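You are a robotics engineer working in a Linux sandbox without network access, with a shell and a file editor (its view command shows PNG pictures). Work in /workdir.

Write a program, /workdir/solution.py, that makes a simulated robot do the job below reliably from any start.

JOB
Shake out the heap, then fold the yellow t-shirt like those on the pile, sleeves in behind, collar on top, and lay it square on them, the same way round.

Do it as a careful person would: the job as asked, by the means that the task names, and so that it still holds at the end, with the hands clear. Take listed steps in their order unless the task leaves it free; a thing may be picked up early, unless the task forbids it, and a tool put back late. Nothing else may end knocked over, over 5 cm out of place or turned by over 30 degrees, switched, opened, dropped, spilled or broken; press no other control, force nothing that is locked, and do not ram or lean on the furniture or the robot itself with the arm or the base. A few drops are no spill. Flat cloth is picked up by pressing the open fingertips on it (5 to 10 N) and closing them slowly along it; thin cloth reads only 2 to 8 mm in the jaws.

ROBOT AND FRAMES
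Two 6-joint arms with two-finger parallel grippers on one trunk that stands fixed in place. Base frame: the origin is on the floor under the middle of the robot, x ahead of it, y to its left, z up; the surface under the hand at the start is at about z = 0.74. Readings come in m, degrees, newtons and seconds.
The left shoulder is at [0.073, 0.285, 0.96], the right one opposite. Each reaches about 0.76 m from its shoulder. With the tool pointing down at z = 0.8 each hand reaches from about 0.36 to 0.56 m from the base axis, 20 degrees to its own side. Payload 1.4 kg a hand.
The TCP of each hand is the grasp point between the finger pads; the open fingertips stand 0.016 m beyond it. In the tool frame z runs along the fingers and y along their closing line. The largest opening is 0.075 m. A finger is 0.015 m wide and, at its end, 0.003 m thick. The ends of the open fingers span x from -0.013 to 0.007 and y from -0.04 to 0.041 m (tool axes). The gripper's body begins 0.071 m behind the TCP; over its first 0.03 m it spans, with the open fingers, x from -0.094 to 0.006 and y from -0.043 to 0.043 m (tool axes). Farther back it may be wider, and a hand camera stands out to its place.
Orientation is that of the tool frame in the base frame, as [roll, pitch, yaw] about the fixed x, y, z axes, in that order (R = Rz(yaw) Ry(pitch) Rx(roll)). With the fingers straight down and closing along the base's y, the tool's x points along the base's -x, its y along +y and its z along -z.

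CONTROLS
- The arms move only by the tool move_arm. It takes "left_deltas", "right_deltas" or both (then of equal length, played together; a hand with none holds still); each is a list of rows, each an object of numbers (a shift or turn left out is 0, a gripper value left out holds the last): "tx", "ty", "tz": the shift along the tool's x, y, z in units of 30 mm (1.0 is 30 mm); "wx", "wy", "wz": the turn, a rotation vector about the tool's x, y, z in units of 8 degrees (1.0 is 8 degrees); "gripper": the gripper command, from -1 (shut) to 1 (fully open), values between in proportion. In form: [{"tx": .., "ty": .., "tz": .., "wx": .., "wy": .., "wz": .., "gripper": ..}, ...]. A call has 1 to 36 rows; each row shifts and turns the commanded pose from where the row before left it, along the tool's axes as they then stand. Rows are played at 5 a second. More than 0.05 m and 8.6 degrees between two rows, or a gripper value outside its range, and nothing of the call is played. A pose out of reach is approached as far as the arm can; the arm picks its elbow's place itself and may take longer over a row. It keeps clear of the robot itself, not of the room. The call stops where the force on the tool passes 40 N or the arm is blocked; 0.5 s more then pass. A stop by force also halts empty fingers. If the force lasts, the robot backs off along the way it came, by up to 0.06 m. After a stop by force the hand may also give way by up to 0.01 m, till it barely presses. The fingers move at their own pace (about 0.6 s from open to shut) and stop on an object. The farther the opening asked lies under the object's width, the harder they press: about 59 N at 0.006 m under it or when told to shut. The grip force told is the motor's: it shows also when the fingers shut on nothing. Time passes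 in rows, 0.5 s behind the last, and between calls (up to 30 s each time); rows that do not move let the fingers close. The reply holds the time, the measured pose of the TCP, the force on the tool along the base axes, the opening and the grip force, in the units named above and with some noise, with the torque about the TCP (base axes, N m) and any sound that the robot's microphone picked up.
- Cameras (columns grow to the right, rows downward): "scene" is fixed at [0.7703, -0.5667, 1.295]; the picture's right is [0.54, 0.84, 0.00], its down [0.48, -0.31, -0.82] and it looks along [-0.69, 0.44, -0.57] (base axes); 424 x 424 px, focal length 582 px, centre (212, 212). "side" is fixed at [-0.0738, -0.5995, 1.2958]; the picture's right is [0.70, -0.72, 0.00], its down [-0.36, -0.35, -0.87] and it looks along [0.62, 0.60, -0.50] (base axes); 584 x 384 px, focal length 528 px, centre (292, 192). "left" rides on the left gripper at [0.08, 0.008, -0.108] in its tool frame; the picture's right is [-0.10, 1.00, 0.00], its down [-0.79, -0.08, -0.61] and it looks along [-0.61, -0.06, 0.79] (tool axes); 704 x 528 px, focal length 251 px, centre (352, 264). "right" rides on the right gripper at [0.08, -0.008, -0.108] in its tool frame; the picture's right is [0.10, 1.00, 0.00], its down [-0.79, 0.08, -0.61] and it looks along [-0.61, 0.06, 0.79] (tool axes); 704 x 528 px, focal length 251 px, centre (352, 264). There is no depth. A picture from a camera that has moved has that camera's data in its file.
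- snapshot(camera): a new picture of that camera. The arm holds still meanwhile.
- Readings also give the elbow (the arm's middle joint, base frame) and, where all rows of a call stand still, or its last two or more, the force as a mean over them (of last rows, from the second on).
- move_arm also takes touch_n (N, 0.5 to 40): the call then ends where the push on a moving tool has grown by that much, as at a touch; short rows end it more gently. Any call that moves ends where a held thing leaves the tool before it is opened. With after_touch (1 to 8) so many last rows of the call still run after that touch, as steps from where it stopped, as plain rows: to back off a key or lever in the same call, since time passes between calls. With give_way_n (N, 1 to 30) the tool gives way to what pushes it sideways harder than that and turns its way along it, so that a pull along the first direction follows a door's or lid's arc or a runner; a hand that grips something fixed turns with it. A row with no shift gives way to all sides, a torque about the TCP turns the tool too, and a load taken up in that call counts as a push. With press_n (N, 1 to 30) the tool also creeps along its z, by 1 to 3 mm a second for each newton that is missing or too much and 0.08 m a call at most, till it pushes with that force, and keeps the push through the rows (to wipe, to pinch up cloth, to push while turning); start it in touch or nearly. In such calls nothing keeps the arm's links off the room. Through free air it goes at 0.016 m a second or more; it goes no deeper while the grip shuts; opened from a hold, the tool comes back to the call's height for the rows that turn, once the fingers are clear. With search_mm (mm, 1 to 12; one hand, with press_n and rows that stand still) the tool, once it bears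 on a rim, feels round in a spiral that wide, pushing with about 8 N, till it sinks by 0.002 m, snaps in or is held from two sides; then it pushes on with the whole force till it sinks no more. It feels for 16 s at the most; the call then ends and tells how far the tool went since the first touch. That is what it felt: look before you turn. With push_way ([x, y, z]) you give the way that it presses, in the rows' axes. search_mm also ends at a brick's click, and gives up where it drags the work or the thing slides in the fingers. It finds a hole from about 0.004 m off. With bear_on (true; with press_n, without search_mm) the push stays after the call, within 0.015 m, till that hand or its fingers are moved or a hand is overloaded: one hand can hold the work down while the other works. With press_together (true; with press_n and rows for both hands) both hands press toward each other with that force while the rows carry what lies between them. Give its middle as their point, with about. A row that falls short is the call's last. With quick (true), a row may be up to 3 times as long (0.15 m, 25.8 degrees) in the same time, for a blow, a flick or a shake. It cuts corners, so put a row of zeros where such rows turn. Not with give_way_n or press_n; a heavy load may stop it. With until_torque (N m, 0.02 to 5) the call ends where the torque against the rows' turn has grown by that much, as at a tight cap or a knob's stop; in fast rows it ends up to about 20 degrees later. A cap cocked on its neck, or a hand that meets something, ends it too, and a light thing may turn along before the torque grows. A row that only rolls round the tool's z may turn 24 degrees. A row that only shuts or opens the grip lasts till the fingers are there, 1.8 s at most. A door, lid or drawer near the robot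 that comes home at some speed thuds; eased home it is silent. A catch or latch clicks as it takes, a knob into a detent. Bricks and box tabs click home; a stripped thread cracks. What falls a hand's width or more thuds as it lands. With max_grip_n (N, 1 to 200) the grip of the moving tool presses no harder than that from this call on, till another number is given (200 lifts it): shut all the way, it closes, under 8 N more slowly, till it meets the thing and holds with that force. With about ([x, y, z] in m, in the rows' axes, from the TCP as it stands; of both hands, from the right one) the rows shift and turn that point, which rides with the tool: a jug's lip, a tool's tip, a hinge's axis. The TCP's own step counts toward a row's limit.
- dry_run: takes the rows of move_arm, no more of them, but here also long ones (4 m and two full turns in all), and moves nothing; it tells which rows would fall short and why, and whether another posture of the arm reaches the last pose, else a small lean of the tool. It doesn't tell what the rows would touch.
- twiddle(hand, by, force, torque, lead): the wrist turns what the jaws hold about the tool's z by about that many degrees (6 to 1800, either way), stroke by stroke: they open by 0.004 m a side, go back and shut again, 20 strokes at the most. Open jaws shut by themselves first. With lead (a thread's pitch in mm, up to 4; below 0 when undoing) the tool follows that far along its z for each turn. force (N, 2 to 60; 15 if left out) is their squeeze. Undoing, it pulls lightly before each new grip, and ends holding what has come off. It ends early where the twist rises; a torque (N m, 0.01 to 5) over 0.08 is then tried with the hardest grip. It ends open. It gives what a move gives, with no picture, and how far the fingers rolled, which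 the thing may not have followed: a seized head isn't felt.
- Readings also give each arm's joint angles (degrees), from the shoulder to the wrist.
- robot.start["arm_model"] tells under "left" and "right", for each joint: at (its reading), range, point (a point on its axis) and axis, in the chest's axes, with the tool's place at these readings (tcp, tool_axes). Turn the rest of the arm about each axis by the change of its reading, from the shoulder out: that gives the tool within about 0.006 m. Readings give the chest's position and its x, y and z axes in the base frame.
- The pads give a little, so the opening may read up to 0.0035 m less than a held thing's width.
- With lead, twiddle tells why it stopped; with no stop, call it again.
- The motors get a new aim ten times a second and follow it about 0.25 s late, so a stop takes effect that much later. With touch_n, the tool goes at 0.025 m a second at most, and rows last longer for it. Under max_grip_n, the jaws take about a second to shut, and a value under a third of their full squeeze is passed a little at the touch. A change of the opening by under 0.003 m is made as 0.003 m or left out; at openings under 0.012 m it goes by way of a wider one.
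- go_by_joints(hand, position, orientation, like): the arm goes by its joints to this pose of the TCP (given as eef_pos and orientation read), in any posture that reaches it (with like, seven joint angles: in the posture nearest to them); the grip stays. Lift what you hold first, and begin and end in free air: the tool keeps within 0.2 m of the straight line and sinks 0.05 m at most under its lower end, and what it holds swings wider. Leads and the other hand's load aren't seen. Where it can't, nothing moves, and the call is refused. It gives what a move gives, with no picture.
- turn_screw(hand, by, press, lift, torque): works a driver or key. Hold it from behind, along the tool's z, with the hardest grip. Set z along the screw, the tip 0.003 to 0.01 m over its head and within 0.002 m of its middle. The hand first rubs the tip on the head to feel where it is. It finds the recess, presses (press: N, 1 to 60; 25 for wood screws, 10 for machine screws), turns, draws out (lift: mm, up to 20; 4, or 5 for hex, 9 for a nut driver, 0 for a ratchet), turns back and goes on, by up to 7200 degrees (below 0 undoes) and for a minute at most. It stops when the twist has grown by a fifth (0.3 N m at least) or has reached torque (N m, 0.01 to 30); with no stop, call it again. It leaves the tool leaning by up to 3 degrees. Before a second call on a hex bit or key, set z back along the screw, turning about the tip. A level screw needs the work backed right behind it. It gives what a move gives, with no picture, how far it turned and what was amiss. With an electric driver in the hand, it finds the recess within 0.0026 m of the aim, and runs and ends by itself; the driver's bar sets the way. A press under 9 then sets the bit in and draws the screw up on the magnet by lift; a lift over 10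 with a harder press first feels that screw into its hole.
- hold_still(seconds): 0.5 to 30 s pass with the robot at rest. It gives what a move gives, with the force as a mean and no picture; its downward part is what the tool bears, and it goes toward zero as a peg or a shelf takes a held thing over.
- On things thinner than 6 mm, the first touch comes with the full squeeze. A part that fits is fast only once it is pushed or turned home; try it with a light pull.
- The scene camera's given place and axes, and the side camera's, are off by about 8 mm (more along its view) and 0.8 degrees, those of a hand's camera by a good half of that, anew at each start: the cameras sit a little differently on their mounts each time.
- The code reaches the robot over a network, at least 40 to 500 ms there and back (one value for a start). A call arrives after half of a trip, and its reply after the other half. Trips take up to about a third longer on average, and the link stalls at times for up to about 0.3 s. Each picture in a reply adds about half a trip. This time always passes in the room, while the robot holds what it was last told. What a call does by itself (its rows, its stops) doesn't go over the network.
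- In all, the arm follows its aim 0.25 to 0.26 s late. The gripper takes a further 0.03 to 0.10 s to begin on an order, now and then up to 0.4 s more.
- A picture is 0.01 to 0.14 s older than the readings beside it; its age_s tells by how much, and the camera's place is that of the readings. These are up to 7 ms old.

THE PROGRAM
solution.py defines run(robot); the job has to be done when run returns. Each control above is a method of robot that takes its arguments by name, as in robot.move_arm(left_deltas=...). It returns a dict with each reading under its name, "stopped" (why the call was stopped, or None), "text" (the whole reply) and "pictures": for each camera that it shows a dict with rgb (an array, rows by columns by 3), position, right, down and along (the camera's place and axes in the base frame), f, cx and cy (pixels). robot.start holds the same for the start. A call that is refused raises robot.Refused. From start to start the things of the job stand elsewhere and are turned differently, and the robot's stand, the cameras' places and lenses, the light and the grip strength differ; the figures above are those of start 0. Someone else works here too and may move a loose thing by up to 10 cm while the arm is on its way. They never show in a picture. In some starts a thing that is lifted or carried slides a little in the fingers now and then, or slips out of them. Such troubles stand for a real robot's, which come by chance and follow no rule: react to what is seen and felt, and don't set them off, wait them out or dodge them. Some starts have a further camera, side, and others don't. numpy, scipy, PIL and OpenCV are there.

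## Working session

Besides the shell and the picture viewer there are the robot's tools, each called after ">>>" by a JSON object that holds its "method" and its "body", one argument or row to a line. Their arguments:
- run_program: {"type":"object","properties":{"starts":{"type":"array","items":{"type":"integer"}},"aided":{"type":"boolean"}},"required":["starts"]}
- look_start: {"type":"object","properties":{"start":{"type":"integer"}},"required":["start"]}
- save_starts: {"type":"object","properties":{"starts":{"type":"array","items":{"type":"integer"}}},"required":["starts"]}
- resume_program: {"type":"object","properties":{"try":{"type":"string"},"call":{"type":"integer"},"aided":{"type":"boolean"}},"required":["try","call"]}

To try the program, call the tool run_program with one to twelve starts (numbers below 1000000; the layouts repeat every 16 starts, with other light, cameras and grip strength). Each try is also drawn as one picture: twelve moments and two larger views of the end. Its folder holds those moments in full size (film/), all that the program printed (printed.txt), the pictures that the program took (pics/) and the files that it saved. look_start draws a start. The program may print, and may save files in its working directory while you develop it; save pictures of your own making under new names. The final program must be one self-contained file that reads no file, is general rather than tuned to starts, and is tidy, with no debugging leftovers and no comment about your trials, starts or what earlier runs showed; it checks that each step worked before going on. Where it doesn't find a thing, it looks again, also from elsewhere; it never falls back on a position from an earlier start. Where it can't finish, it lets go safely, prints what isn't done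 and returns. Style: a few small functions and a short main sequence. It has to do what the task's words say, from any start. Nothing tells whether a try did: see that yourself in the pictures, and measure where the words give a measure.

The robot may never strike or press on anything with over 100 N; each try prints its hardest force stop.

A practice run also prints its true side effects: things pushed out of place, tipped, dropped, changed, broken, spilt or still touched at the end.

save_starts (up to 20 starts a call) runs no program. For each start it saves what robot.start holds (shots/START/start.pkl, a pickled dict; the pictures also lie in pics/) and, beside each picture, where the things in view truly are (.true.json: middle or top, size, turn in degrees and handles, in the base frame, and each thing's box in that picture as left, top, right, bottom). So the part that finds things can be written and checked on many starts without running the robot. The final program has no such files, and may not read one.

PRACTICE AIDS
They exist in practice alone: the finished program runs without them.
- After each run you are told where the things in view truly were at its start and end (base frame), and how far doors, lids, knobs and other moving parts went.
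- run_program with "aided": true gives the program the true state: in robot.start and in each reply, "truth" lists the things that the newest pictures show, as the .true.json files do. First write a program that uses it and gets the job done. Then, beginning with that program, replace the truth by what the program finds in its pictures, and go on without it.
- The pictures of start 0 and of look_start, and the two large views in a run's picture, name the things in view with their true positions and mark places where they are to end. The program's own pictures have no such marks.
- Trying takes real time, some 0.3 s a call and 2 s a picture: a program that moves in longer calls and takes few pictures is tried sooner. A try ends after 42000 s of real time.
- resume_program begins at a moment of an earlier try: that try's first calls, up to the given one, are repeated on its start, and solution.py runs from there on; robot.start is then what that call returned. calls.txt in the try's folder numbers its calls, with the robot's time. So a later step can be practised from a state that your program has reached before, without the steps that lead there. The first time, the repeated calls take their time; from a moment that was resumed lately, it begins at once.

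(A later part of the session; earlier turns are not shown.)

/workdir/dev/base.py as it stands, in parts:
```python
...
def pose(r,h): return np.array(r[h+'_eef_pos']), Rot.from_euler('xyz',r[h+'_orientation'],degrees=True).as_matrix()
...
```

```bash
cd /workdir; mkdir -p src; cat > src/a_head.py <<'E'
"""Shake out a crumpled t-shirt, fold it and lay it on the pile of folded ones."""
import itertools
from collections import namedtuple

import cv2
import numpy as np
from scipy.optimize import least_squares
from scipy.spatial.transform import Rotation

cv2.setNumThreads(1)

HANDS = ("left", "right")
TABLE = 0.74
E
cat > src/b_arm.py <<'E'


# ---------------------------------------------------------------- the arms
# A pose is [x, y, z, tilt, side, roll]: the TCP, the outward tilt of the hand in the
# plane of its arm, and the angles of the last two joints.

SHOULDER = {"left": np.array([0.06, 0.3, 0.96]), "right": np.array([0.06, -0.3, 0.96])}
DOWN = np.diag([-1.0, 1.0, -1.0])
UPPER_ARM, FOREARM, FOREARM_BEND = 0.264, 0.2522, 13.76
WRIST_TO_TCP = np.array([0.044, 0.0, 0.166])
JOINT_LOW = np.array([-140, -80, 28, -84, -80, -113])
JOINT_HIGH = np.array([140, 112, 165, 84, 80, 113])


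def turn(axis, degrees):
    c, s = np.cos(np.radians(degrees)), np.sin(np.radians(degrees))
    return np.array({"x": [[1, 0, 0], [0, c, -s], [0, s, c]],
                     "y": [[c, 0, s], [0, 1, 0], [-s, 0, c]],
                     "z": [[c, -s, 0], [s, c, 0], [0, 0, 1]]}[axis])


def heading(v):
    return np.degrees(np.arctan2(v[1], v[0]))


def links(q):
    """Upper arm, forearm and hand as vectors in the arm's plane, and the tool's axes."""
    wrist = turn("y", q[1] + q[2] + q[3] - 180)
    axes = wrist @ turn("x", q[4]) @ turn("z", q[5]) @ DOWN
    return (turn("y", q[1])[:, 2] * UPPER_ARM, turn("y", q[1] + q[2] - FOREARM_BEND)[:, 2] * FOREARM,
            axes @ WRIST_TO_TCP - 0.074 * wrist[:, 2], axes)


def tool_at(hand, q):
    upper, fore, rest, axes = links(q)
    plane = turn("z", q[0])
    return SHOULDER[hand] + plane @ (upper + fore + rest + [0.02, 0, 0]), plane @ axes


def sag(q):
    """How far the joints give under the arm's weight, in degrees."""
    upper, fore, rest = (v[0] for v in links(q)[:3])
    return np.array([0, 1.05 * upper + 0.67 * fore + 0.3 * rest, 0.67 * fore + 0.3 * rest, 1.6 * rest, 0, 0])


def joints_for(hand, pose):
    """Joint angles for a pose; an arm that is too short for it comes out straight."""
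    tilt, side, roll = pose[3:]
    rest = links([0, 0, 0, 180 - tilt, side, roll])[2]
    x, y, z = pose[:3] - SHOULDER[hand]
    out = np.sqrt(max(x * x + y * y - rest[1] ** 2, 1e-6))
    r, z = out - 0.02 - rest[0], z - rest[2]
    elbow = np.arccos(np.clip((r * r + z * z - UPPER_ARM ** 2 - FOREARM ** 2) / (2 * UPPER_ARM * FOREARM), -1, 1))
    q1 = heading([z, r]) - heading([UPPER_ARM + FOREARM * np.cos(elbow), FOREARM * np.sin(elbow)])
    q2 = np.degrees(elbow) + FOREARM_BEND
    return np.array([heading([x, y]) - heading([out, rest[1]]), q1, q2, 180 - tilt - q1 - q2, side, roll])


def pose_of(hand, position, axes):
    plane = turn("z", -heading(position - axes @ WRIST_TO_TCP - SHOULDER[hand])) @ axes
    tilt, side = heading([-plane[2, 2], plane[0, 2]]), np.degrees(np.arcsin(plane[1, 2]))
    roll = heading(((turn("y", -tilt) @ turn("x", side)).T @ plane @ DOWN)[:, 0])
    return np.array([*position, tilt, side, roll])


def in_reach(hand, pose):
    q = joints_for(hand, pose)
    return bool(np.all((q > JOINT_LOW) & (q < JOINT_HIGH)))


def tilted_to_reach(hand, pose):
    """The pose with its hand tilted outward just as far as the arm needs."""
    for more in np.arange(0, 111 - pose[3], 1.0):
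        if in_reach(hand, pose + [0, 0, 0, more, 0, 0]):
            return pose + [0, 0, 0, more, 0, 0]
    return pose


View = namedtuple("View", "rgb place axes f centre")


class Interrupted(Exception):
    """A move was stopped, or a step did not have its effect."""


class Rig:
    """The robot, moved and read in true coordinates."""

    def __init__(self, robot):
        self.robot, self.reading = robot, robot.start
        self.errors = {hand: np.zeros(12) for hand in HANDS}   # joint zeros, camera shift, camera turn
        self.opening = {hand: 0.075 for hand in HANDS}
        self.command, self.pose, self.mount = {}, {}, {}
        for hand in HANDS:
            self.take_over(hand)
            self.mount[hand] = None

    def read_tool(self, hand):
        angles = self.reading[hand + "_orientation"]
        return np.array(self.reading[hand + "_eef_pos"]), Rotation.from_euler("xyz", angles, degrees=True).as_matrix()

    def read_joints(self, hand):
        return joints_for(hand, pose_of(hand, *self.read_tool(hand)))

    def true_tool(self, hand):
        q = self.read_joints(hand)
        return tool_at(hand, q + sag(q) + self.errors[hand][:6])

    def width(self, hand):
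        return self.reading[hand + "_gripper_width"]

    def take_over(self, hand):
        """Go on from where the hand has got to."""
        self.command[hand] = self.read_tool(hand)
        self.pose[hand] = pose_of(hand, *self.true_tool(hand))

    def command_for(self, hand, pose):
        q = joints_for(hand, tilted_to_reach(hand, pose))
        return tool_at(hand, q - sag(q) - self.errors[hand][:6])

    def rows_to(self, step, quick):
        """Rows for one step, for both hands, as many as its speed and the robot's limits ask for."""
        goal = {hand: np.array(step.get(hand, self.pose[hand]), float) for hand in HANDS}
        opening = {hand: step.get(hand + "_opening", self.opening[hand]) for hand in HANDS}
        farthest = max(np.linalg.norm(goal[hand][:3] - self.pose[hand][:3]) for hand in HANDS)
        least = max(step.get("rows", 1), int(np.ceil(farthest / (0.2 * step.get("speed", 0.7 if quick else 0.24)))))
        for count in itertools.count(least):
            rows, ends, fits = {hand: [] for hand in HANDS}, dict(self.command), True
            for hand, part in itertools.product(HANDS, np.arange(1, count + 1) / count):
                here, axes = ends[hand]
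                if hand in step:
                    ends[hand] = self.command_for(hand, self.pose[hand] + part * (goal[hand] - self.pose[hand]))
                shift = axes.T @ (ends[hand][0] - here) / 0.03
                spin = Rotation.from_matrix(axes.T @ ends[hand][1]).as_rotvec(degrees=True) / 8
                grip = (self.opening[hand] + part * (opening[hand] - self.opening[hand])) / 0.0375 - 1
                if "rows" not in step:
                    grip = opening[hand] / 0.0375 - 1
                fits &= max(np.linalg.norm(shift) / 1.65, np.linalg.norm(spin) / 1.06) < (3 if quick else 1)
                rows[hand].append(dict(zip(("tx", "ty", "tz", "wx", "wy", "wz", "gripper"),
                                           map(float, [*shift, *spin, np.clip(grip, -1, 1)]))))
            if fits:
                self.command, self.pose, self.opening = ends, goal, opening
                return rows
            if count > 100:
                raise Interrupted("no smooth way to that pose")

    def move(self, *steps, quick=False):
        """Play steps such as dict(left=pose, right_opening=0.04, speed=0.1) one after the other."""
        parts = [self.rows_to(step, quick) for step in steps]
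        rows = {hand: sum((part[hand] for part in parts), []) for hand in HANDS}
        for first in range(0, len(rows["left"]), 36):
            self.reading = self.robot.move_arm(**{hand + "_deltas": rows[hand][first:first + 36] for hand in HANDS},
                                               **({"quick": True} if quick else {}))
            if self.reading["stopped"]:
                for hand in HANDS:
                    self.take_over(hand)
                raise Interrupted(self.reading["stopped"])

    def wait(self, seconds):
        self.reading = self.robot.hold_still(seconds=seconds)

    def snapshot(self, hand):
        """A picture with the joint angles and the camera's nominal place on the hand."""
        picture = self.robot.snapshot(camera=hand)["pictures"][hand]
        position, axes = self.read_tool(hand)
        if self.mount[hand] is None:
            camera = np.stack([picture[key] for key in ("right", "down", "along")], 1)
            self.mount[hand] = axes.T @ (picture["position"] - position), Rotation.from_matrix(axes.T @ camera).as_matrix()
        return hand, self.read_joints(hand), picture

    def camera(self, hand, q, errors):
        position, axes = tool_at(hand, q + sag(q) + errors[:6])
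        place, camera = self.mount[hand]
        return (position + axes @ (place + errors[6:9]),
                axes @ Rotation.from_rotvec(errors[9:], degrees=True).as_matrix() @ camera)

    def view(self, shot):
        hand, q, picture = shot
        return View(picture["rgb"], *self.camera(hand, q, self.errors[hand]), picture["f"],
                    np.array([picture["cx"], picture["cy"]]) - 0.5)
E
cat > src/c_calib.py <<'E'


# ---------------------------------------------------------------- self-calibration

ERROR_SPREAD = np.array([1.5, 0.4, 0.4, 2, 2, 2.5] + [0.004] * 3 + [0.3] * 3)
GRIPPER_OUTLINE = np.array([[-0.33, -0.24], [-0.9, 0.3], [-0.62, 0.8], [-0.5, 1.1], [0.5, 1.1], [0.62, 0.8],
                            [0.9, 0.3], [0.33, -0.24], [0.13, -0.2], [0.13, 0.25], [-0.13, 0.25], [-0.13, -0.2]])


def gripper_mask(view):
    """The part of a hand camera's picture that its own open gripper may cover."""
    mask = np.zeros(view.rgb.shape[:2], np.uint8)
    return cv2.fillPoly(mask, [np.int32(GRIPPER_OUTLINE * view.f + view.centre)], 1) > 0


def landmarks(view):
    grey = cv2.cvtColor(view.rgb, cv2.COLOR_RGB2GRAY)
    sift = cv2.SIFT_create(1200, contrastThreshold=0.02, enable_precise_upscale=True)
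    points, looks = sift.detectAndCompute(grey, np.uint8(~gripper_mask(view)))
    if len(points) < 2:
        return np.zeros((2, 2)), np.zeros((2, 128), np.float32)
    return (np.array([p.pt for p in points]) - view.centre) / view.f, np.sqrt(looks / looks.sum(1, keepdims=True))


def shared_rays(a, b, most=60):
    """Rays to the landmarks that two pictures share."""
    distance = np.sqrt(np.maximum(2 - 2 * a[1] @ b[1].T, 0))
    best, nearest = distance.argmin(1), np.partition(distance, 1, axis=1)
    sure = (nearest[:, 0] < 0.75 * nearest[:, 1]) & (distance.argmin(0)[best] == np.arange(len(best)))
    pairs = np.hstack([a[0][sure], b[0][best[sure]]])
    if len(pairs) < 15:
        return pairs[:0]
    fitting = cv2.findEssentialMat(pairs[:, :2].copy(), pairs[:, 2:].copy(), np.eye(3), cv2.RANSAC, 0.999, 0.004)[1]
    if fitting is None or fitting.sum() < 12:
        return pairs[:0]
    return np.random.default_rng(0).permutation(pairs[fitting.ravel() > 0])[:most]


def fit_errors(rig, shots):
    """Find the joint zeros and camera mounts under which the rays of all pictures meet."""
    marks = [landmarks(rig.view(shot)) for shot in shots]
    found = [(i, j, shared_rays(marks[i], marks[j])) for i, j in itertools.combinations(range(len(shots)), 2)]
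    first, second = (np.concatenate([np.full(len(f[2]), f[k]) for f in found]) for k in (0, 1))
    pairs = np.vstack([f[2] for f in found])
    rays = [np.c_[pairs[:, k:k + 2], np.ones(len(pairs))] for k in (0, 2)]

    def misses(x, scale):
        errors = dict(zip(HANDS, x.reshape(2, 12) * ERROR_SPREAD))
        places, axes = map(np.array, zip(*(rig.camera(hand, q, errors[hand]) for hand, q, _ in shots)))
        a, b = np.einsum("nij,nj->ni", axes[first], rays[0]), np.einsum("nij,nj->ni", axes[second], rays[1])
        base = places[second] - places[first]
        across_a, across_b = np.cross(base, a), np.cross(base, b)
        miss = (across_a * b).sum(1) / np.sqrt((across_a ** 2 + across_b ** 2).sum(1)) / scale
        return np.r_[0.3 * miss / np.sqrt(1 + miss ** 2 / 4), x]

    x = np.zeros(24)
    for scale in (0.03, 0.008, 0.002):
        x = least_squares(misses, x, args=(scale,), max_nfev=8).x
    rig.errors = dict(zip(HANDS, x.reshape(2, 12) * ERROR_SPREAD))
    return int(np.sum(np.abs(misses(x, 0.002)[:-24]) < 0.4))
E
cat > dev/tcal.py <<'E'
import pickle,time,sys
exec(''.join(open(f'src/{n}.py').read() for n in('a_head','b_arm','c_calib')))
np.set_printoptions(precision=1,suppress=True,linewidth=170)
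class Fake:
    def __init__(s,st): s.start=st
    def snapshot(s,camera): return {'pictures':{camera:s.pic}}
def shots_of(rig,log):
    out=[]
    for l in log: rig.reading=l['r']; rig.robot.pic=l['pic']; out.append(rig.snapshot(l['h']))
    return out
def probe(rig):
    o=[]
    for h,P in (('right',[.3,-.5,.76,0,0,0]),('right',[.55,-.2,.76,20,0,0]),('right',[.4,.0,.76,20,0,0]),('left',[.3,-.15,.76,20,0,0]),('left',[.45,.15,.76,0,0,0])):
        q=joints_for(h,np.array(P)); o.append(tool_at(h,q+sag(q)+rig.errors[h][:6])[0])
    for h,q in (('right',[-58,-21,98,83,28,-113]),('left',[-36,38,36,78,-30,107])):
        q=np.array(q,float); c,A=rig.camera(h,q,rig.errors[h]); c0,A0=rig.camera(h,q,np.zeros(12))
        for g in ([.25,-.5,.74],[.55,-.1,.74]):
            d=A@A0.T@(g-c0); o.append(c+d*(0.74-c[2])/d[2])
    return np.array(o)
if __name__=='__main__':
  for s in (0,2,3,5,8,10):
    log=pickle.load(open(f'runs/003_start{s}/cal.pkl','rb'))
    rig=Rig(Fake(log[0]['r'])); sh=shots_of(rig,log); p0=probe(rig)
    fit_errors(rig,sh[:44]); ref=probe(rig)
    tz=[tool_at(h,q+sag(q)+rig.errors[h][:6]) for h,q,_ in sh[45::2]]
    print(s,'uncal',np.linalg.norm(p0-ref,axis=1)*1e3,'tip z-.74',np.array([(p+T@[-.003,0,.016])[2]-.74 for p,T in tz])*1e3)
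    for a,b in((0,16),(20,40)):
        rig.errors={h:np.zeros(12) for h in HANDS}; t=time.process_time(); n=fit_errors(rig,sh[a:b]); print('   ',n,np.linalg.norm(probe(rig)-ref,axis=1)*1e3,'%.1fs'%(time.process_time()-t))
E
OMP_NUM_THREADS=1 python3 dev/tcal.py
```

```text
0 uncal [ 5.8  7.1  6.7  7.5  8.2 12.2 57.9 52.5 22.8] tip z-.74 [ 1.  -0.3  0.8  2.2]
    2725 [1.5 1.8 1.7 2.2 1.8 4.  5.6 1.9 2.5] 3.2s
    2644 [2.7 4.2 3.8 3.6 3.3 3.  4.6 0.8 3.1] 3.8s
2 uncal [23.3 29.9 28.4 24.2 22.2 38.3  5.1 52.2 55.1] tip z-.74 [ 0.1  1.6  2.1 -1.6]
    2799 [3.4 4.4 4.2 4.3 3.5 1.3 4.7 7.2 7. ] 3.1s
    2864 [2.8 3.3 3.3 2.7 2.5 1.9 2.8 2.8 3.7] 4.4s
3 uncal [12.9 19.3 17.7 25.  22.7 14.4 20.1 54.6 47.9] tip z-.74 [-0.1 -0.1 -0.2  2.9]
    2942 [1.  1.5 1.4 1.7 1.4 0.4 1.  3.4 3.2] 3.4s
    3037 [2.  2.3 2.2 1.8 1.5 2.8 2.4 1.3 1.9] 4.7s
5 uncal [ 3.8  9.3  7.9 17.5 16.7 14.2 35.3 29.8 32.4] tip z-.74 [-0.1 -0.1 -0.1  1.7]
    3418 [2.  2.4 2.3 1.1 1.  1.7 1.4 1.  2.4] 3.6s
    3103 [2.2 2.3 2.2 3.6 3.  4.3 2.  4.4 4.3] 4.5s
8 uncal [10.  15.1 13.7 20.3 18.5 15.1 22.9 34.7 37.1] tip z-.74 [2.6 2.5 2.6 5.2]
    2981 [1.5 1.7 1.6 0.8 0.8 2.6 3.1 1.4 1.3] 3.7s
    2828 [2.8 4.  3.6 4.8 4.3 2.4 0.9 4.6 3. ] 4.9s
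10 uncal [18.6 20.8 20.3 10.8  8.2 47.5 47.9 33.8 10.6] tip z-.74 [1.8 3.1 3.  2.5]
    3465 [1.6 2.  1.9 0.5 0.5 0.1 1.4 2.3 1. ] 4.0s
    3435 [3.9 5.7 5.3 5.  4.3 2.9 5.1 5.1 4.9] 5.8s
```

```bash
cd /workdir; cat >> src/c_calib.py <<'E'


SURVEY = [([0.30, 0.30, 1.20, 55, 0, -30], [0.30, -0.30, 1.20, 55, 0, 0]),
          ([0.44, 0.02, 0.97, 15, 0, 50], [0.42, -0.42, 0.97, 10, 0, 55]),
          ([0.27, -0.05, 0.93, 20, -15, 70], [0.27, -0.50, 0.93, 20, -15, 60]),
          ([0.42, 0.12, 1.15, 40, -25, 20], [0.42, -0.27, 1.15, 40, -25, 20]),
          ([0.28, 0.22, 0.92, 10, 20, -30], [0.29, -0.17, 0.94, 10, 20, -30]),
          ([0.47, 0.25, 0.92, 25, 15, -55], [0.47, -0.15, 0.96, 30, 15, -55]),
          ([0.26, 0.06, 1.15, 27, 11, -110], [0.29, -0.43, 1.13, 22, 26, -110])]


def calibrate(rig):
    shots = [rig.snapshot(hand) for hand in HANDS]
    for poses in SURVEY:
        rig.move(dict(zip(HANDS, poses)))
        shots += [rig.snapshot(hand) for hand in HANDS]
    agreeing = fit_errors(rig, shots)
    for hand in HANDS:
        rig.pose[hand] = pose_of(hand, *rig.true_tool(hand))
    return agreeing
E
cat > src/d_see.py <<'E'


# ---------------------------------------------------------------- seeing
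# Pictures are redrawn as maps of the table top: rows run along x and columns along y.

CELL = 0.002
MAP_CORNER, MAP_SHAPE = np.array([0.0, -0.8]), (400, 620)


def to_table(cells):
    return MAP_CORNER + CELL * np.asarray(cells)


def to_cells(points):
    return (np.asarray(points) - MAP_CORNER) / CELL


def table_map(view, height=TABLE):
    """The picture as seen from above at this height, and where the table is really in sight."""
    points = np.dstack([to_table(np.indices(MAP_SHAPE).transpose(1, 2, 0)), np.full(MAP_SHAPE, height)])
    seen = np.float32((points - view.place) @ view.axes)
    pixels = np.float32(view.f * seen[..., :2] / np.maximum(seen[..., 2:], 1e-3) + view.centre)
    free = np.uint8(~gripper_mask(view) | (view.rgb.max(2) > 110) | shirt_colour(view.rgb))
    free = cv2.erode(free, np.ones((5, 5)))
    return cv2.remap(view.rgb, pixels, None, cv2.INTER_LINEAR), cv2.remap(free, pixels, None, cv2.INTER_NEAREST) > 0


def shirt_colour(rgb):
    hue, saturation, value = cv2.split(cv2.cvtColor(cv2.GaussianBlur(rgb, (3, 3), 0), cv2.COLOR_RGB2HSV))
    return (hue >= 11) & (hue <= 29) & (saturation > 135) & (value > 25)


def largest_patch(mask):
    count, labels, stats, _ = cv2.connectedComponentsWithStats(np.uint8(mask), connectivity=4)
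    return labels == 1 + stats[1:, cv2.CC_STAT_AREA].argmax() if count > 1 else np.zeros_like(mask)
E
cat > dev/dbg.py <<'E'


# ================= dev only
import pickle, time, traceback, os
LOGF = open('log.txt', 'w', buffering=1); T0 = time.time(); DUMPN = [0]
np.set_printoptions(precision=3, suppress=True, linewidth=170)
def log(rig, *a): print('%6.1f %5.0f' % (rig.reading['t'], time.time() - T0), *a, file=LOGF)
def tshirt(r):
    for t in r.get('truth') or []:
        if t['name'].startswith('yellow'): return t
def dump(rig, tag, views=(), fixed=False, truth=None):
    DUMPN[0] += 1; name = 'd%02d_%s' % (DUMPN[0], tag); ims = []
    if fixed:
        for c in ('scene', 'side'):
            if c in rig.robot.start['pictures']:
                s = rig.robot.snapshot(camera=c); ims.append(s['pictures'][c]['rgb']); truth = tshirt(s) or truth
        cv2.imwrite(name + '.jpg', np.hstack([np.pad(i, ((0, 424 - i.shape[0]), (0, 0), (0, 0))) for i in ims])[..., ::-1])
    if views: pickle.dump(dict(views=[(cv2.imencode('.png', v.rgb)[1],) + tuple(v[1:]) for v in views], truth=truth), open(name + '.pkl', 'wb'))
    if truth: log(rig, name, 'open', truth['lies_open'], 'own', truth['own_corners'], 'neck', truth['neck'], 'top', truth['top_z'])
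    return truth
E
cat > dev/exp2.py <<'E'

OVER = {'right': np.array([0.29, -0.43, 1.13, 22, 26, -110]), 'left': np.array([0.38, -0.03, 1.13, 28, -30, 105])}
def pinch_pose(hand, point, z=TABLE):
    for tilt in range(0, 44, 2):
        axes = turn('z', heading(point - SHOULDER[hand][:2])) @ turn('y', -tilt) @ DOWN
        pose = pose_of(hand, np.array([*point, z]) - axes @ [-0.003, 0, 0.016], axes)
        if in_reach(hand, pose) and in_reach(hand, pose + [0, 0, .08, 0, 0, 0]): return pose
def up(d): return np.array([0, 0, d, 0, 0, 0])
def pinch(rig, pts, opening):
    poses = {h: pinch_pose(h, np.array(p[:2])) for h, p in pts.items()}
    if any(p is None for p in poses.values()): raise Interrupted('out of reach %s' % pts)
    rig.move({**{h: p + up(.09) for h, p in poses.items()}, **{h + '_opening': opening for h in poses}},
             {h: p + up(.01) for h, p in poses.items()}, {**{h: p + up(-.009) for h, p in poses.items()}, 'rows': 2})
    log(rig, 'pressed', [(h, round((rig.true_tool(h)[0][2] - poses[h][2]) * 1e3, 1), rig.reading[h + '_wrist_force']) for h in poses])
    rig.move({**{h + '_opening': 0 for h in poses}, 'rows': 5}, {'rows': 1})
    log(rig, 'shut', [(h, rig.width(h), rig.reading[h + '_gripper_force']) for h in poses])
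def look(rig, hand):
    s = rig.robot.snapshot(camera=hand); rig.last_truth = tshirt(s)
    return rig.view((hand, rig.read_joints(hand), s['pictures'][hand]))
def tip(view, direction, inset=0.018):
    rgb, seen = table_map(view); m = largest_patch(shirt_colour(rgb) & seen); P = to_table(np.argwhere(m))
    far = P[(P @ direction).argmax()]; near = P[np.linalg.norm(P - far, axis=1) < 0.04].mean(0)
    return far + inset * (near - far) / np.linalg.norm(near - far)
def held(rig, t, hand):
    if t: log(rig, 'held by', hand, rig.width(hand), 'dist to own corners', np.linalg.norm(np.array(t['own_corners']) - rig.true_tool(hand)[0], axis=1), 'tcp', rig.true_tool(hand)[0])
def shake(rig, hands):
    top = {h: rig.pose[h].copy() for h in hands}; low = {h: top[h] + up(-0.11) for h in hands}
    rig.move(*[low, {}, top, {}] * 2, quick=True)
def stretch(rig, most):
    f0 = None
    while rig.pose['left'][1] - rig.pose['right'][1] < most:
        f = (rig.reading['right_wrist_force'][1] - rig.reading['left_wrist_force'][1]) / 2
        log(rig, 'stretch', round(rig.pose['left'][1] - rig.pose['right'][1], 3), round(f, 1), rig.true_tool('left')[0][1] - rig.true_tool('right')[0][1])
        if f > 3: break
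        rig.move({'right': rig.pose['right'] - [0, .025, 0, 0, 0, 0]})
    rig.move({'right': rig.pose['right'] + [0, .012, 0, 0, 0, 0]})
def lay(rig, yl, depth):
    d = rig.pose['left'][1] - rig.pose['right'][1]
    at = lambda x, z, t: {'left': [x, yl, z, t, 0, 0], 'right': [x, yl - d, z, t, 0, 0]}
    rig.move(at(0.53, TABLE + depth + 0.03, 50), at(0.5, TABLE + depth - 0.05, 50), at(0.23, TABLE + 0.04, 25))
    rig.move({'left_opening': .05, 'right_opening': .05, 'rows': 2}, {'rows': 1}, {h: rig.pose[h] + up(0.15) for h in HANDS})
def overview(rig, tag):
    rig.move({**OVER, 'left_opening': .075, 'right_opening': .075}); views = [look(rig, h) for h in HANDS]
    return views, dump(rig, tag, views, truth=rig.last_truth)
def main(rig):
    robot = rig.robot; k = int(robot.start['pictures']['right']['rgb'][::7, ::7].sum()) % 6
    opening = (0.035, 0.05, 0.07)[k % 3]; log(rig, 'variant', k, opening)
    log(rig, 'cal', calibrate(rig), rig.errors)
    pile = [t for t in robot.start['truth'] if 'pink' in t['name']][0]['centre']; yl = pile[1] - 0.19
    dump(rig, 'pile', [look(rig, 'left')])
    views, t = overview(rig, 'heap')
    rig.move({'left': [0.3, 0.15, 1.0, 10, 0, 0]})
    pinch(rig, {'right': tip(views[1], np.array([-0.6, -0.8]))}, opening)
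    rig.move({'right': [0.36, yl - 0.05, 1.42, 80, 0, 0]}); shake(rig, ['right'])
    t = dump(rig, 'hang1', fixed=True); held(rig, t, 'right')
    low = min(c[2] for c in t['own_corners']) if t else 0.9; length = 1.42 - low
    rig.move({'right': [0.36, yl - 0.02, TABLE + length + 0.01, 60, 0, 0]}, {'right': [0.34, yl - 0.3, TABLE + length - 0.22, 30, 0, 0], 'left': [0.27, yl + 0.04, 1.0, 5, 0, 30]})
    v = look(rig, 'left'); dump(rig, 'tipA', [v], truth=rig.last_truth)
    pinch(rig, {'left': tip(v, np.array([0, 1.]))}, opening)
    rig.move({'right_opening': 0.075, 'rows': 2}, {'right': [0.25, -0.58, 1.0, 10, 0, 0], 'left': rig.pose['left'] + up(0.15)}, {'left': [0.36, yl - 0.18, 1.42, 85, 0, 0]}); shake(rig, ['left'])
    t = dump(rig, 'hang2', fixed=True); held(rig, t, 'left')
    low = min(c[2] for c in t['own_corners']) if t else 0.85; length = 1.42 - low
    rig.move({'left': [0.36, yl - 0.24, TABLE + length + 0.01, 75, 0, 0]}, {'left': [0.34, yl, TABLE + length - 0.2, 45, 0, 0], 'right': [0.26, yl - 0.3, 1.0, 5, 0, 0]})
    v = look(rig, 'right'); dump(rig, 'tipB', [v], truth=rig.last_truth)
    pinch(rig, {'right': tip(v, np.array([0, -1.]))}, opening)
    rig.move({'left': [0.36, yl, 1.2, 60, 0, 0], 'right': [0.36, yl - 0.33, 1.2, 60, 0, 0]}); stretch(rig, 0.62); shake(rig, HANDS)
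    t = dump(rig, 'hang3', fixed=True); held(rig, t, 'left'); held(rig, t, 'right')
    lay(rig, yl, 0.32)
    views, t = overview(rig, 'diag')
    own = np.array(t['own_corners']); pair = own[:2] if k < 3 else own[2:]; pair = pair[np.argsort(-pair[:, 1])]
    mid = np.array(t['centre']); pts = [p + 0.02 * (mid - p) / np.linalg.norm(mid - p) for p in pair]
    log(rig, 'pair', pair)
    if np.linalg.norm(pts[0] - pts[1]) < 0.2: raise Interrupted('too close')
    pinch(rig, dict(zip(HANDS, pts)), opening)
    rig.move({h: rig.pose[h] + up(.1) for h in HANDS}, {'left': [0.36, yl - .03, 1.32, 70, 0, 0], 'right': [0.36, yl - 0.26, 1.32, 70, 0, 0]}); stretch(rig, 0.62); shake(rig, HANDS)
    t = dump(rig, 'hang4', fixed=True); held(rig, t, 'left'); held(rig, t, 'right')
    lay(rig, yl - .03, 0.44)
    overview(rig, 'flat')
def run(robot):
    rig = Rig(robot)
    try: main(rig)
    except Exception as e:
        log(rig, traceback.format_exc()); print(repr(e)[:150])
E
cat > dev/dry.py <<'E'
"""Run solution.py against a kinematic stand-in (no cloth) to catch crashes."""
import pickle,sys,os,numpy as np
from scipy.spatial.transform import Rotation as Rot
src=open('/workdir/solution.py').read(); st=pickle.load(open('/workdir/shots/%s/start.pkl'%(sys.argv[1] if len(sys.argv)>1 else 0),'rb'))
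import json; st['truth']=json.load(open('/workdir/shots/0/pics/000_right.true.json'))['things']
st['truth'][0]['own_corners']=[[.3,-.1,.95],[.3,-.4,.95],[.45,-.1,.95],[.4,-.5,.95]]
os.makedirs('/tmp/dry',exist_ok=True); os.chdir('/tmp/dry'); G={}; exec(compile(src,'solution.py','exec'),G)
class R:
    class Refused(Exception): pass
    start=st; r=dict(st)
    def move_arm(s,quick=False,**kw):
        r=dict(s.r)
        for h in('left','right'):
            p=np.array(r[h+'_eef_pos']); A=Rot.from_euler('xyz',r[h+'_orientation'],degrees=True).as_matrix(); rows=kw.get(h+'_deltas',[]); assert len(rows)<=36
            for w in rows:
                t=np.array([w['tx'],w['ty'],w['tz']])*.03; o=np.array([w['wx'],w['wy'],w['wz']])*8; k=3 if quick else 1
                assert np.linalg.norm(t)<=.05*k and np.linalg.norm(o)<=8.6*k
                p=p+A@t; A=A@Rot.from_rotvec(o,degrees=True).as_matrix()
                q=G['joints_for'](h,G['pose_of'](h,p,A))
                if q[2]<16 or abs(q[3])>88 or abs(q[5])>118: print('limit',h,p.round(2),q.round())
            r[h+'_eef_pos']=list(p); r[h+'_orientation']=list(Rot.from_matrix(A).as_euler('xyz',degrees=True))
        r['t']+=.2*len(rows)+.7; s.r=r; return r
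    def hold_still(s,seconds): return s.r
    def snapshot(s,camera): return dict(pictures={camera:st['pictures'][camera]},truth=st['truth'])
G['fit_errors']=lambda *a:1000
if 'tip' in G: G['tip']=lambda v,d,**k: np.array([.35,-.25+.15*d[1]])
G['run'](R()); print(open('log.txt').read()[-600:])
E
cat src/[a-d]_*.py dev/dbg.py dev/exp2.py > solution.py; python3 dev/dry.py
```

```text
Interrupted('no smooth way to that pose')
ws': 2}, {'right': [0.25, -0.58, 1.0, 10, 0, 0], 'left': rig.pose['left'] + up(0.15)}, {'left': [0.36, yl - 0.18, 1.42, 85, 0, 0]}); shake(rig, ['left'])
    ~~~~~~~~^^^^^^^^^^^^^^^^^^^^^^^^^^^^^^^^^^^^^^^^^^^^^^^^^^^^^^^^^^^^^^^^^^^^^^^^^^^^^^^^^^^^^^^^^^^^^^^^^^^^^^^^^^^^^^^^^^^^^^^^^^^^^^^^^^^^^^^^^^^^^^^^^^^^^^^^^^^^^^^^
  File "solution.py", line 162, in move
    parts = [self.rows_to(step, quick) for step in steps]
             ~~~~~~~~~~~~^^^^^^^^^^^^^
  File "solution.py", line 158, in rows_to
    raise Interrupted("no smooth way to that pose")
Interrupted: no smooth way to that pose
```

```bash
cd /workdir; python3 - <<'E'
s=open('src/b_arm.py').read()
a=s.index('def tilted_to_reach'); b=s.index('View = ')
s=s[:a]+'''def within_reach(hand, pose):
    """The pose, with the hand tilted outward and drawn in just as far as the arm needs."""
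    pose = np.array(pose, float)
    for drawn_in in np.arange(0, 0.3, 0.01):
        position = pose[:3] + drawn_in * (SHOULDER[hand] - pose[:3]) * [1, 1, 0]
        for tilt in np.arange(pose[3], 111, 1.0):
            if in_reach(hand, np.r_[position, tilt, pose[4:]]):
                return np.r_[position, tilt, pose[4:]]
    return pose


'''+s[b:]
s=s.replace('tilted_to_reach','within_reach').replace('''goal = {hand: np.array(step.get(hand, self.pose[hand]), float) for hand in HANDS}''','''goal = {hand: within_reach(hand, step[hand]) if hand in step else self.pose[hand] for hand in HANDS}''')
open('src/b_arm.py','w').write(s)
s=open('dev/exp2.py').read()
s=s.replace("[0.36, yl - 0.18, 1.42, 85, 0, 0]","[0.31, -0.19, 1.42, 85, 0, 0]").replace("[0.36, yl - 0.24, TABLE + length + 0.01, 75, 0, 0]","[0.32, -0.29, TABLE + length + 0.01, 75, 0, 0]").replace("{'left': [0.34, yl, TABLE + length - 0.2, 45, 0, 0], 'right': [0.26, yl - 0.3, 1.0, 5, 0, 0]}","{'left': [0.34, -0.03, TABLE + length - 0.2, 45, 0, 0]}, {'right': [0.26, -0.36, 1.0, 5, 0, 0]}")
open('dev/exp2.py','w').write(s)
E
cat src/[a-d]_*.py dev/dbg.py dev/exp2.py > solution.py; time python3 dev/dry.py
```

```text
tch 0.58 -0.4 0.5799999985473786
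 115.9     1 stretch 0.605 -0.4 0.6049996866691462
 120.0     1 d09_hang4 open 0.2 own [[0.3, -0.1, 0.95], [0.3, -0.4, 0.95], [0.45, -0.1, 0.95], [0.4, -0.5, 0.95]] neck [0.412, -0.395, 0.745] top 0.851
 120.0     1 held by left 0.0751 dist to own corners [0.377 0.454 0.383 0.516] tcp [ 0.36  -0.143  1.32 ]
 120.0     1 held by right 0.0751 dist to own corners [0.76  0.52  0.763 0.455] tcp [ 0.36  -0.761  1.32 ]
 130.5     1 d10_flat open 0.2 own [[0.3, -0.1, 0.95], [0.3, -0.4, 0.95], [0.45, -0.1, 0.95], [0.4, -0.5, 0.95]] neck [0.412, -0.395, 0.745] top 0.851

real	0m1.512s
user	0m1.647s
sys	0m0.060s
```

>>> {"method": "run_program", "body": {
  "starts": [0,1,2,3,4,5,6,7,8,10,11,14],
  "aided": true
}}

```text
start 0: the program ran to its end; ended at 174 s after 81 calls; force stops 0; side effects: none; picture: runs/004_start0/film.png
truly, at the start (base frame, m): yellow t-shirt middle [0.434, -0.311, 0.772], its own corners (two of the hem, then the upper outer ends) [[0.43, -0.232, 0.741], [0.438, -0.304, 0.741], [0.336, -0.36, 0.741], [0.511, -0.256, 0.741]], the middle of its top edge [0.412, -0.395, 0.745], 20% lying open; folded pink t-shirt middle [0.438, 0.077, 0.771], turned -69.0 degrees; folded blue t-shirt middle [0.446, 0.086, 0.75], turned -72.0 degrees
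truly, at the end (base frame, m): yellow t-shirt middle [0.289, -0.366, 0.749], its own corners (two of the hem, then the upper outer ends) [[0.458, -0.214, 0.748], [0.44, -0.524, 0.742], [0.212, -0.58, 0.758], [0.24, -0.14, 0.747]], the middle of its top edge [0.305, -0.374, 0.748], 58% lying open; folded pink t-shirt middle [0.438, 0.077, 0.771], turned -69.0 degrees; folded blue t-shirt middle [0.446, 0.086, 0.75], turned -72.0 degrees

start 1: the program ran to its end; ended at 162 s after 92 calls; force stops 0; side effects: none; picture: runs/004_start1/film.png
truly, at the start (base frame, m): yellow t-shirt middle [0.334, -0.211, 0.772], its own corners (two of the hem, then the upper outer ends) [[0.33, -0.132, 0.741], [0.338, -0.204, 0.741], [0.236, -0.26, 0.741], [0.411, -0.156, 0.741]], the middle of its top edge [0.312, -0.295, 0.745], 20% lying open; folded pink t-shirt middle [0.327, 0.176, 0.771], turned -118.0 degrees; folded blue t-shirt middle [0.336, 0.18, 0.75], turned -121.0 degrees; mini blender base middle [0.539, -0.453, 0.782], turned -90.0 degrees; hair towel middle [0.502, -0.661, 0.761], its own corners [[0.578, -0.585, 0.743], [0.51, -0.642, 0.743], [0.363, -0.607, 0.778], [0.466, -0.784, 0.746]], 28% lying open
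truly, at the end (base frame, m): yellow t-shirt middle [0.461, -0.035, 0.762], its own corners (two of the hem, then the upper outer ends) [[0.555, -0.076, 0.75], [0.562, 0.005, 0.741], [0.541, -0.071, 0.741], [0.248, -0.042, 0.746]], the middle of its top edge [0.463, -0.075, 0.751], 28% lying open; folded pink t-shirt middle [0.327, 0.176, 0.771], turned -118.0 degrees; folded blue t-shirt middle [0.336, 0.18, 0.75], turned -121.0 degrees

start 2: the program ran to its end; ended at 121 s after 60 calls; force stops 0; side effects: none; picture: runs/004_start2/film.png
truly, at the start (base frame, m): yellow t-shirt middle [0.362, -0.358, 0.774], its own corners (two of the hem, then the upper outer ends) [[0.318, -0.351, 0.741], [0.368, -0.331, 0.742], [0.478, -0.349, 0.741], [0.322, -0.416, 0.741]], the middle of its top edge [0.392, -0.359, 0.796], 18% lying open; folded pink t-shirt middle [0.338, 0.029, 0.771], turned -109.0 degrees; folded blue t-shirt middle [0.347, 0.031, 0.75], turned -112.0 degrees; mini blender base middle [0.589, -0.603, 0.782], turned -90.0 degrees
truly, at the end (base frame, m): yellow t-shirt middle [0.287, -0.416, 0.757], its own corners (two of the hem, then the upper outer ends) [[0.393, -0.374, 0.753], [0.304, -0.224, 0.742], [0.427, -0.324, 0.747], [0.278, -0.563, 0.741]], the middle of its top edge [0.259, -0.487, 0.743], 32% lying open; folded pink t-shirt middle [0.338, 0.029, 0.771], turned -109.0 degrees; folded blue t-shirt middle [0.347, 0.031, 0.75], turned -112.0 degrees
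Interrupted('too close')

start 3: the program ran to its end; ended at 170 s after 91 calls; force stops 0; side effects: none; picture: runs/004_start3/film.png
truly, at the start (base frame, m): yellow t-shirt middle [0.384, -0.311, 0.772], its own corners (two of the hem, then the upper outer ends) [[0.38, -0.232, 0.741], [0.388, -0.304, 0.741], [0.286, -0.36, 0.741], [0.461, -0.256, 0.741]], the middle of its top edge [0.362, -0.395, 0.745], 20% lying open; folded pink t-shirt middle [0.329, 0.084, 0.771], turned -102.0 degrees; folded blue t-shirt middle [0.339, 0.082, 0.75], turned -104.0 degrees; mini blender base middle [0.589, -0.553, 0.782], turned -90.0 degrees
truly, at the end (base frame, m): yellow t-shirt middle [0.461, -0.161, 0.758], its own corners (two of the hem, then the upper outer ends) [[0.223, -0.12, 0.764], [0.418, -0.096, 0.742], [0.618, -0.2, 0.741], [0.438, -0.16, 0.741]], the middle of its top edge [0.576, -0.144, 0.742], 30% lying open; folded pink t-shirt middle [0.329, 0.084, 0.771], turned -102.0 degrees; folded blue t-shirt middle [0.339, 0.082, 0.75], turned -104.0 degrees

start 4: the program ran to its end; ended at 138 s after 59 calls; force stops 0; side effects: none; picture: runs/004_start4/film.png
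truly, at the start (base frame, m): yellow t-shirt middle [0.362, -0.358, 0.774], its own corners (two of the hem, then the upper outer ends) [[0.318, -0.351, 0.741], [0.368, -0.331, 0.742], [0.478, -0.349, 0.741], [0.322, -0.416, 0.741]], the middle of its top edge [0.392, -0.359, 0.796], 18% lying open; folded pink t-shirt middle [0.341, 0.036, 0.771], turned -106.0 degrees; folded blue t-shirt middle [0.351, 0.037, 0.75], turned -109.0 degrees; mini blender base middle [0.589, -0.603, 0.782], turned -90.0 degrees
truly, at the end (base frame, m): yellow t-shirt middle [0.294, -0.382, 0.751], its own corners (two of the hem, then the upper outer ends) [[0.42, -0.214, 0.742], [0.239, -0.173, 0.746], [0.411, -0.426, 0.742], [0.386, -0.541, 0.742]], the middle of its top edge [0.252, -0.556, 0.778], 48% lying open; folded pink t-shirt middle [0.341, 0.036, 0.771], turned -106.0 degrees; folded blue t-shirt middle [0.351, 0.037, 0.75], turned -109.0 degrees
Interrupted('too close')

start 5: the program ran to its end; ended at 108 s after 62 calls; force stops 0; side effects: none; picture: runs/004_start5/film.png
truly, at the start (base frame, m): yellow t-shirt middle [0.312, -0.308, 0.774], its own corners (two of the hem, then the upper outer ends) [[0.268, -0.301, 0.741], [0.318, -0.281, 0.742], [0.428, -0.299, 0.741], [0.272, -0.366, 0.741]], the middle of its top edge [0.342, -0.309, 0.796], 18% lying open; folded pink t-shirt middle [0.381, 0.074, 0.771], turned -94.0 degrees; folded blue t-shirt middle [0.391, 0.073, 0.75], turned -96.0 degrees; mini blender base middle [0.539, -0.553, 0.782], turned -90.0 degrees
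truly, at the end (base frame, m): yellow t-shirt middle [0.301, -0.388, 0.748], its own corners (two of the hem, then the upper outer ends) [[0.233, -0.601, 0.742], [0.386, -0.423, 0.763], [0.255, -0.186, 0.786], [0.499, -0.475, 0.746]], the middle of its top edge [0.382, -0.246, 0.742], 57% lying open; folded pink t-shirt middle [0.381, 0.074, 0.771], turned -94.0 degrees; folded blue t-shirt middle [0.391, 0.073, 0.75], turned -96.0 degrees; leaflet middle [0.724, -0.038, 0.873], turned -90.0 degrees
Interrupted("out of reach {'left': array([ 0.368, -0.415,  0.76 ]), 'right': array([ 0.239, -0.582,  0.743])}")

start 6: the program ran to its end; ended at 164 s after 88 calls; force stops 0; side effects: none; picture: runs/004_start6/film.png
truly, at the start (base frame, m): yellow t-shirt middle [0.366, -0.305, 0.772], its own corners (two of the hem, then the upper outer ends) [[0.37, -0.384, 0.741], [0.362, -0.312, 0.741], [0.464, -0.255, 0.741], [0.289, -0.36, 0.741]], the middle of its top edge [0.388, -0.221, 0.745], 21% lying open; folded pink t-shirt middle [0.34, 0.098, 0.771], turned -97.0 degrees; folded blue t-shirt middle [0.35, 0.094, 0.75], turned -100.0 degrees; mini blender base middle [0.589, -0.553, 0.782], turned -90.0 degrees
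truly, at the end (base frame, m): yellow t-shirt middle [0.339, -0.157, 0.767], its own corners (two of the hem, then the upper outer ends) [[0.4, -0.083, 0.742], [0.217, -0.115, 0.755], [0.223, -0.128, 0.759], [0.519, -0.2, 0.742]], the middle of its top edge [0.391, -0.144, 0.768], 24% lying open; folded pink t-shirt middle [0.34, 0.098, 0.771], turned -97.0 degrees; folded blue t-shirt middle [0.35, 0.094, 0.75], turned -100.0 degrees

start 7: the program ran to its end; ended at 162 s after 89 calls; force stops 0; side effects: none; picture: runs/004_start7/film.png
truly, at the start (base frame, m): yellow t-shirt middle [0.334, -0.311, 0.772], its own corners (two of the hem, then the upper outer ends) [[0.33, -0.232, 0.741], [0.338, -0.304, 0.741], [0.236, -0.36, 0.741], [0.411, -0.256, 0.741]], the middle of its top edge [0.312, -0.395, 0.745], 20% lying open; folded pink t-shirt middle [0.296, 0.096, 0.771], turned -79.0 degrees; folded blue t-shirt middle [0.306, 0.108, 0.75], turned -81.0 degrees; mini blender base middle [0.539, -0.553, 0.782], turned -90.0 degrees
truly, at the end (base frame, m): yellow t-shirt middle [0.453, -0.157, 0.758], its own corners (two of the hem, then the upper outer ends) [[0.233, -0.098, 0.75], [0.486, -0.129, 0.747], [0.508, -0.177, 0.745], [0.405, -0.133, 0.741]], the middle of its top edge [0.591, -0.12, 0.748], 31% lying open; folded pink t-shirt middle [0.296, 0.096, 0.771], turned -79.0 degrees; folded blue t-shirt middle [0.306, 0.108, 0.75], turned -81.0 degrees

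start 8: the program ran to its end; ended at 108 s after 60 calls; force stops 0; side effects: none; picture: runs/004_start8/film.png
truly, at the start (base frame, m): yellow t-shirt middle [0.338, -0.308, 0.774], its own corners (two of the hem, then the upper outer ends) [[0.382, -0.315, 0.741], [0.332, -0.335, 0.742], [0.222, -0.317, 0.741], [0.378, -0.25, 0.741]], the middle of its top edge [0.308, -0.307, 0.796], 18% lying open; folded pink t-shirt middle [0.312, 0.086, 0.771], turned -96.0 degrees; folded blue t-shirt middle [0.322, 0.083, 0.75], turned -99.0 degrees; mini blender base middle [0.539, -0.553, 0.782], turned -90.0 degrees
truly, at the end (base frame, m): yellow t-shirt middle [0.298, -0.297, 0.751], its own corners (two of the hem, then the upper outer ends) [[0.343, -0.402, 0.742], [0.243, -0.514, 0.755], [0.506, -0.305, 0.745], [0.237, -0.1, 0.756]], the middle of its top edge [0.325, -0.125, 0.742], 51% lying open; folded pink t-shirt middle [0.312, 0.086, 0.771], turned -96.0 degrees; folded blue t-shirt middle [0.322, 0.083, 0.75], turned -99.0 degrees
Interrupted('too close')

start 10: the program ran to its end; ended at 177 s after 92 calls; force stops 0; side effects: none; picture: runs/004_start10/film.png
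truly, at the start (base frame, m): yellow t-shirt middle [0.388, -0.258, 0.774], its own corners (two of the hem, then the upper outer ends) [[0.432, -0.265, 0.741], [0.382, -0.285, 0.742], [0.272, -0.267, 0.741], [0.428, -0.2, 0.741]], the middle of its top edge [0.358, -0.257, 0.796], 18% lying open; folded pink t-shirt middle [0.364, 0.12, 0.771], turned -58.0 degrees; folded blue t-shirt middle [0.37, 0.125, 0.75], turned -60.0 degrees; mini blender base middle [0.589, -0.503, 0.782], turned -90.0 degrees
truly, at the end (base frame, m): yellow t-shirt middle [0.339, -0.352, 0.748], its own corners (two of the hem, then the upper outer ends) [[0.391, -0.409, 0.748], [0.283, -0.576, 0.742], [0.538, -0.443, 0.742], [0.287, -0.157, 0.751]], the middle of its top edge [0.421, -0.223, 0.742], 60% lying open; folded pink t-shirt middle [0.364, 0.12, 0.771], turned -58.0 degrees; folded blue t-shirt middle [0.37, 0.125, 0.75], turned -60.0 degrees

start 11: the program ran to its end; ended at 173 s after 77 calls; force stops 0; side effects: none; picture: runs/004_start11/film.png
truly, at the start (base frame, m): yellow t-shirt middle [0.366, -0.305, 0.772], its own corners (two of the hem, then the upper outer ends) [[0.37, -0.384, 0.741], [0.362, -0.312, 0.741], [0.464, -0.256, 0.741], [0.289, -0.36, 0.741]], the middle of its top edge [0.388, -0.221, 0.745], 21% lying open; folded pink t-shirt middle [0.358, 0.084, 0.771], turned -99.0 degrees; folded blue t-shirt middle [0.367, 0.081, 0.75], turned -102.0 degrees; mini blender base middle [0.589, -0.553, 0.782], turned -90.0 degrees
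truly, at the end (base frame, m): yellow t-shirt middle [0.285, -0.338, 0.759], its own corners (two of the hem, then the upper outer ends) [[0.252, -0.398, 0.811], [0.236, -0.117, 0.769], [0.326, -0.344, 0.766], [0.462, -0.444, 0.75]], the middle of its top edge [0.299, -0.352, 0.776], 27% lying open; folded pink t-shirt middle [0.358, 0.084, 0.771], turned -99.0 degrees; folded blue t-shirt middle [0.367, 0.081, 0.75], turned -102.0 degrees; mini blender base middle [0.589, -0.553, 0.782], turned -90.0 degrees

start 14: the program ran to its end; ended at 147 s after 77 calls; force stops 0; side effects: none; picture: runs/004_start14/film.png
truly, at the start (base frame, m): yellow t-shirt middle [0.366, -0.355, 0.772], its own corners (two of the hem, then the upper outer ends) [[0.37, -0.434, 0.741], [0.362, -0.362, 0.741], [0.464, -0.306, 0.741], [0.289, -0.41, 0.741]], the middle of its top edge [0.388, -0.271, 0.745], 21% lying open; folded pink t-shirt middle [0.361, 0.026, 0.771], turned -105.0 degrees; folded blue t-shirt middle [0.371, 0.026, 0.75], turned -108.0 degrees; mini blender base middle [0.589, -0.603, 0.782], turned -90.0 degrees
truly, at the end (base frame, m): yellow t-shirt middle [0.298, -0.424, 0.755], its own corners (two of the hem, then the upper outer ends) [[0.24, -0.486, 0.798], [0.253, -0.208, 0.75], [0.36, -0.446, 0.758], [0.455, -0.495, 0.745]], the middle of its top edge [0.308, -0.513, 0.742], 32% lying open; folded pink t-shirt middle [0.361, 0.026, 0.771], turned -105.0 degrees; folded blue t-shirt middle [0.371, 0.026, 0.75], turned -108.0 degrees
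```

```bash
cd /workdir; cut -c1-260 runs/004_start0/log.txt
```

```text
   0.0     0 variant 5 0.07
  21.1    43 cal 1121 {'left': array([-0.125, -0.075,  0.179, -0.964, -1.913,  2.536, -0.003,  0.007, -0.005,  0.091,  0.058, -0.123]), 'right': array([-1.14 ,  0.096,  0.209, -1.39 ,  1.411, -3.633,  0.003,  0.   , -0.002, -0.035, -0.032,  0.046])}
  45.4    74 d02_heap open 0.2 own [[0.43, -0.232, 0.741], [0.438, -0.304, 0.741], [0.336, -0.36, 0.741], [0.511, -0.256, 0.741]] neck [0.412, -0.395, 0.745] top 0.851
  54.8   110 pressed [('right', np.float64(-0.6), [-0.5, -1.0, 6.9])]
  63.0   400 shut [('right', 0.0051, 10.5)]
  69.7   604 d03_hang1 open 0.12 own [[0.332, -0.151, 1.029], [0.406, -0.122, 1.181], [0.354, -0.161, 1.401], [0.416, -0.103, 1.035]] neck [0.377, -0.215, 1.251] top 1.455
  69.7   604 held by right 0.0049 dist to own corners [0.387 0.241 0.015 0.388] tcp [ 0.361 -0.164  1.414]
  73.6   704 d04_tipA open 0.28 own [[0.335, -0.129, 0.742], [0.406, -0.246, 0.756], [0.328, -0.41, 0.897], [0.409, -0.083, 0.741]] neck [0.379, -0.317, 0.742] top 0.939
  76.3   752 pressed [('left', np.float64(1.5), [-1.4, 1.0, 4.3])]
  84.1   950 shut [('left', 0.0054, 7.7)]
  92.3  1160 d05_hang2 open 0.13 own [[0.284, -0.293, 1.154], [0.357, -0.192, 0.985], [0.283, -0.262, 1.033], [0.315, -0.198, 1.424]] neck [0.341, -0.196, 1.249] top 1.458
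  92.3  1160 held by left 0.0054 dist to own corners [0.29  0.441 0.398 0.011] tcp [ 0.31  -0.189  1.423]
  97.3  1282 d06_tipB open 0.29 own [[0.393, -0.209, 0.747], [0.355, -0.225, 0.741], [0.335, -0.338, 0.747], [0.344, -0.031, 0.959]] neck [0.331, -0.107, 0.78] top 0.987
  99.8  1353 pressed [('right', np.float64(-0.7), [-0.1, -1.2, 8.2])]
 108.0  1609 shut [('right', 0.0057, 12.2)]
 110.7  1688 stretch 0.33 -0.7 0.3304938153401279
 111.6  1710 stretch 0.355 -0.3 0.3542096133297414
 112.5  1732 stretch 0.38 0.3 0.3785368539103621
 113.4  1756 stretch 0.405 1.2 0.3991098258039896
 114.2  1778 stretch 0.43 2.8 0.41264258656654546
 115.1  1801 stretch 0.455 4.7 0.42458491611033305
 118.6  1904 d07_hang3 open 0.16 own [[0.361, -0.176, 0.911], [0.35, -0.466, 0.894], [0.36, -0.542, 1.205], [0.36, -0.129, 1.197]] neck [0.387, -0.341, 1.13] top 1.227
 118.6  1904 held by left 0.0054 dist to own corners [0.302 0.464 0.418 0.012] tcp [ 0.357 -0.124  1.208]
 118.6  1904 held by right 0.0054 dist to own corners [0.462 0.31  0.011 0.412] tcp [ 0.362 -0.541  1.194]
 134.0  2141 d08_diag open 0.7 own [[0.498, -0.177, 0.742], [0.516, -0.489, 0.742], [0.225, -0.564, 0.761], [0.238, -0.126, 0.746]] neck [0.311, -0.353, 0.746] top 0.772
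 134.0  2141 pair [[ 0.238 -0.126  0.746]
 [ 0.225 -0.564  0.761]]
 139.6  2162 pressed [('left', np.float64(2.4), [-0.7, 2.4, 3.1]), ('right', np.float64(-0.4), [0.0, 0.2, 5.4])]
 147.7  2400 shut [('left', 0.0046, 19.5), ('right', 0.0062, 16.7)]
 151.1  2477 stretch 0.23 0.3 0.23215273507988365
 152.0  2489 stretch 0.255 0.7 0.25468191499952636
 152.8  2499 stretch 0.28 0.1 0.27783133232258533
 153.7  2508 stretch 0.305 0.3 0.3029407763267687
 154.6  2520 stretch 0.33 -0.2 0.3265183857565926
 155.5  2529 stretch 0.355 0.2 0.3514188654991677
 156.3  2540 stretch 0.38 1.5 0.374361694481771
 157.2  2551 stretch 0.405 2.2 0.39298712759992344
 158.0  2562 stretch 0.43 3.4 0.40665085023743347
 161.8  2613 d09_hang4 open 0.19 own [[0.373, -0.195, 1.035], [0.368, -0.501, 1.013], [0.354, -0.544, 1.335], [0.358, -0.154, 1.311]] neck [0.414, -0.369, 1.29] top 1.348
 161.8  2613 held by left 0.0043 dist to own corners [0.287 0.466 0.396 0.009] tcp [ 0.356 -0.148  1.317]
 161.8  2613 held by right 0.0046 dist to own corners [0.45  0.306 0.021 0.393] tcp [ 0.363 -0.547  1.316]
 173.3  2716 d10_flat open 0.58 own [[0.458, -0.214, 0.748], [0.44, -0.524, 0.742], [0.212, -0.58, 0.758], [0.24, -0.14, 0.747]] neck [0.305, -0.374, 0.748] top 0.774
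```

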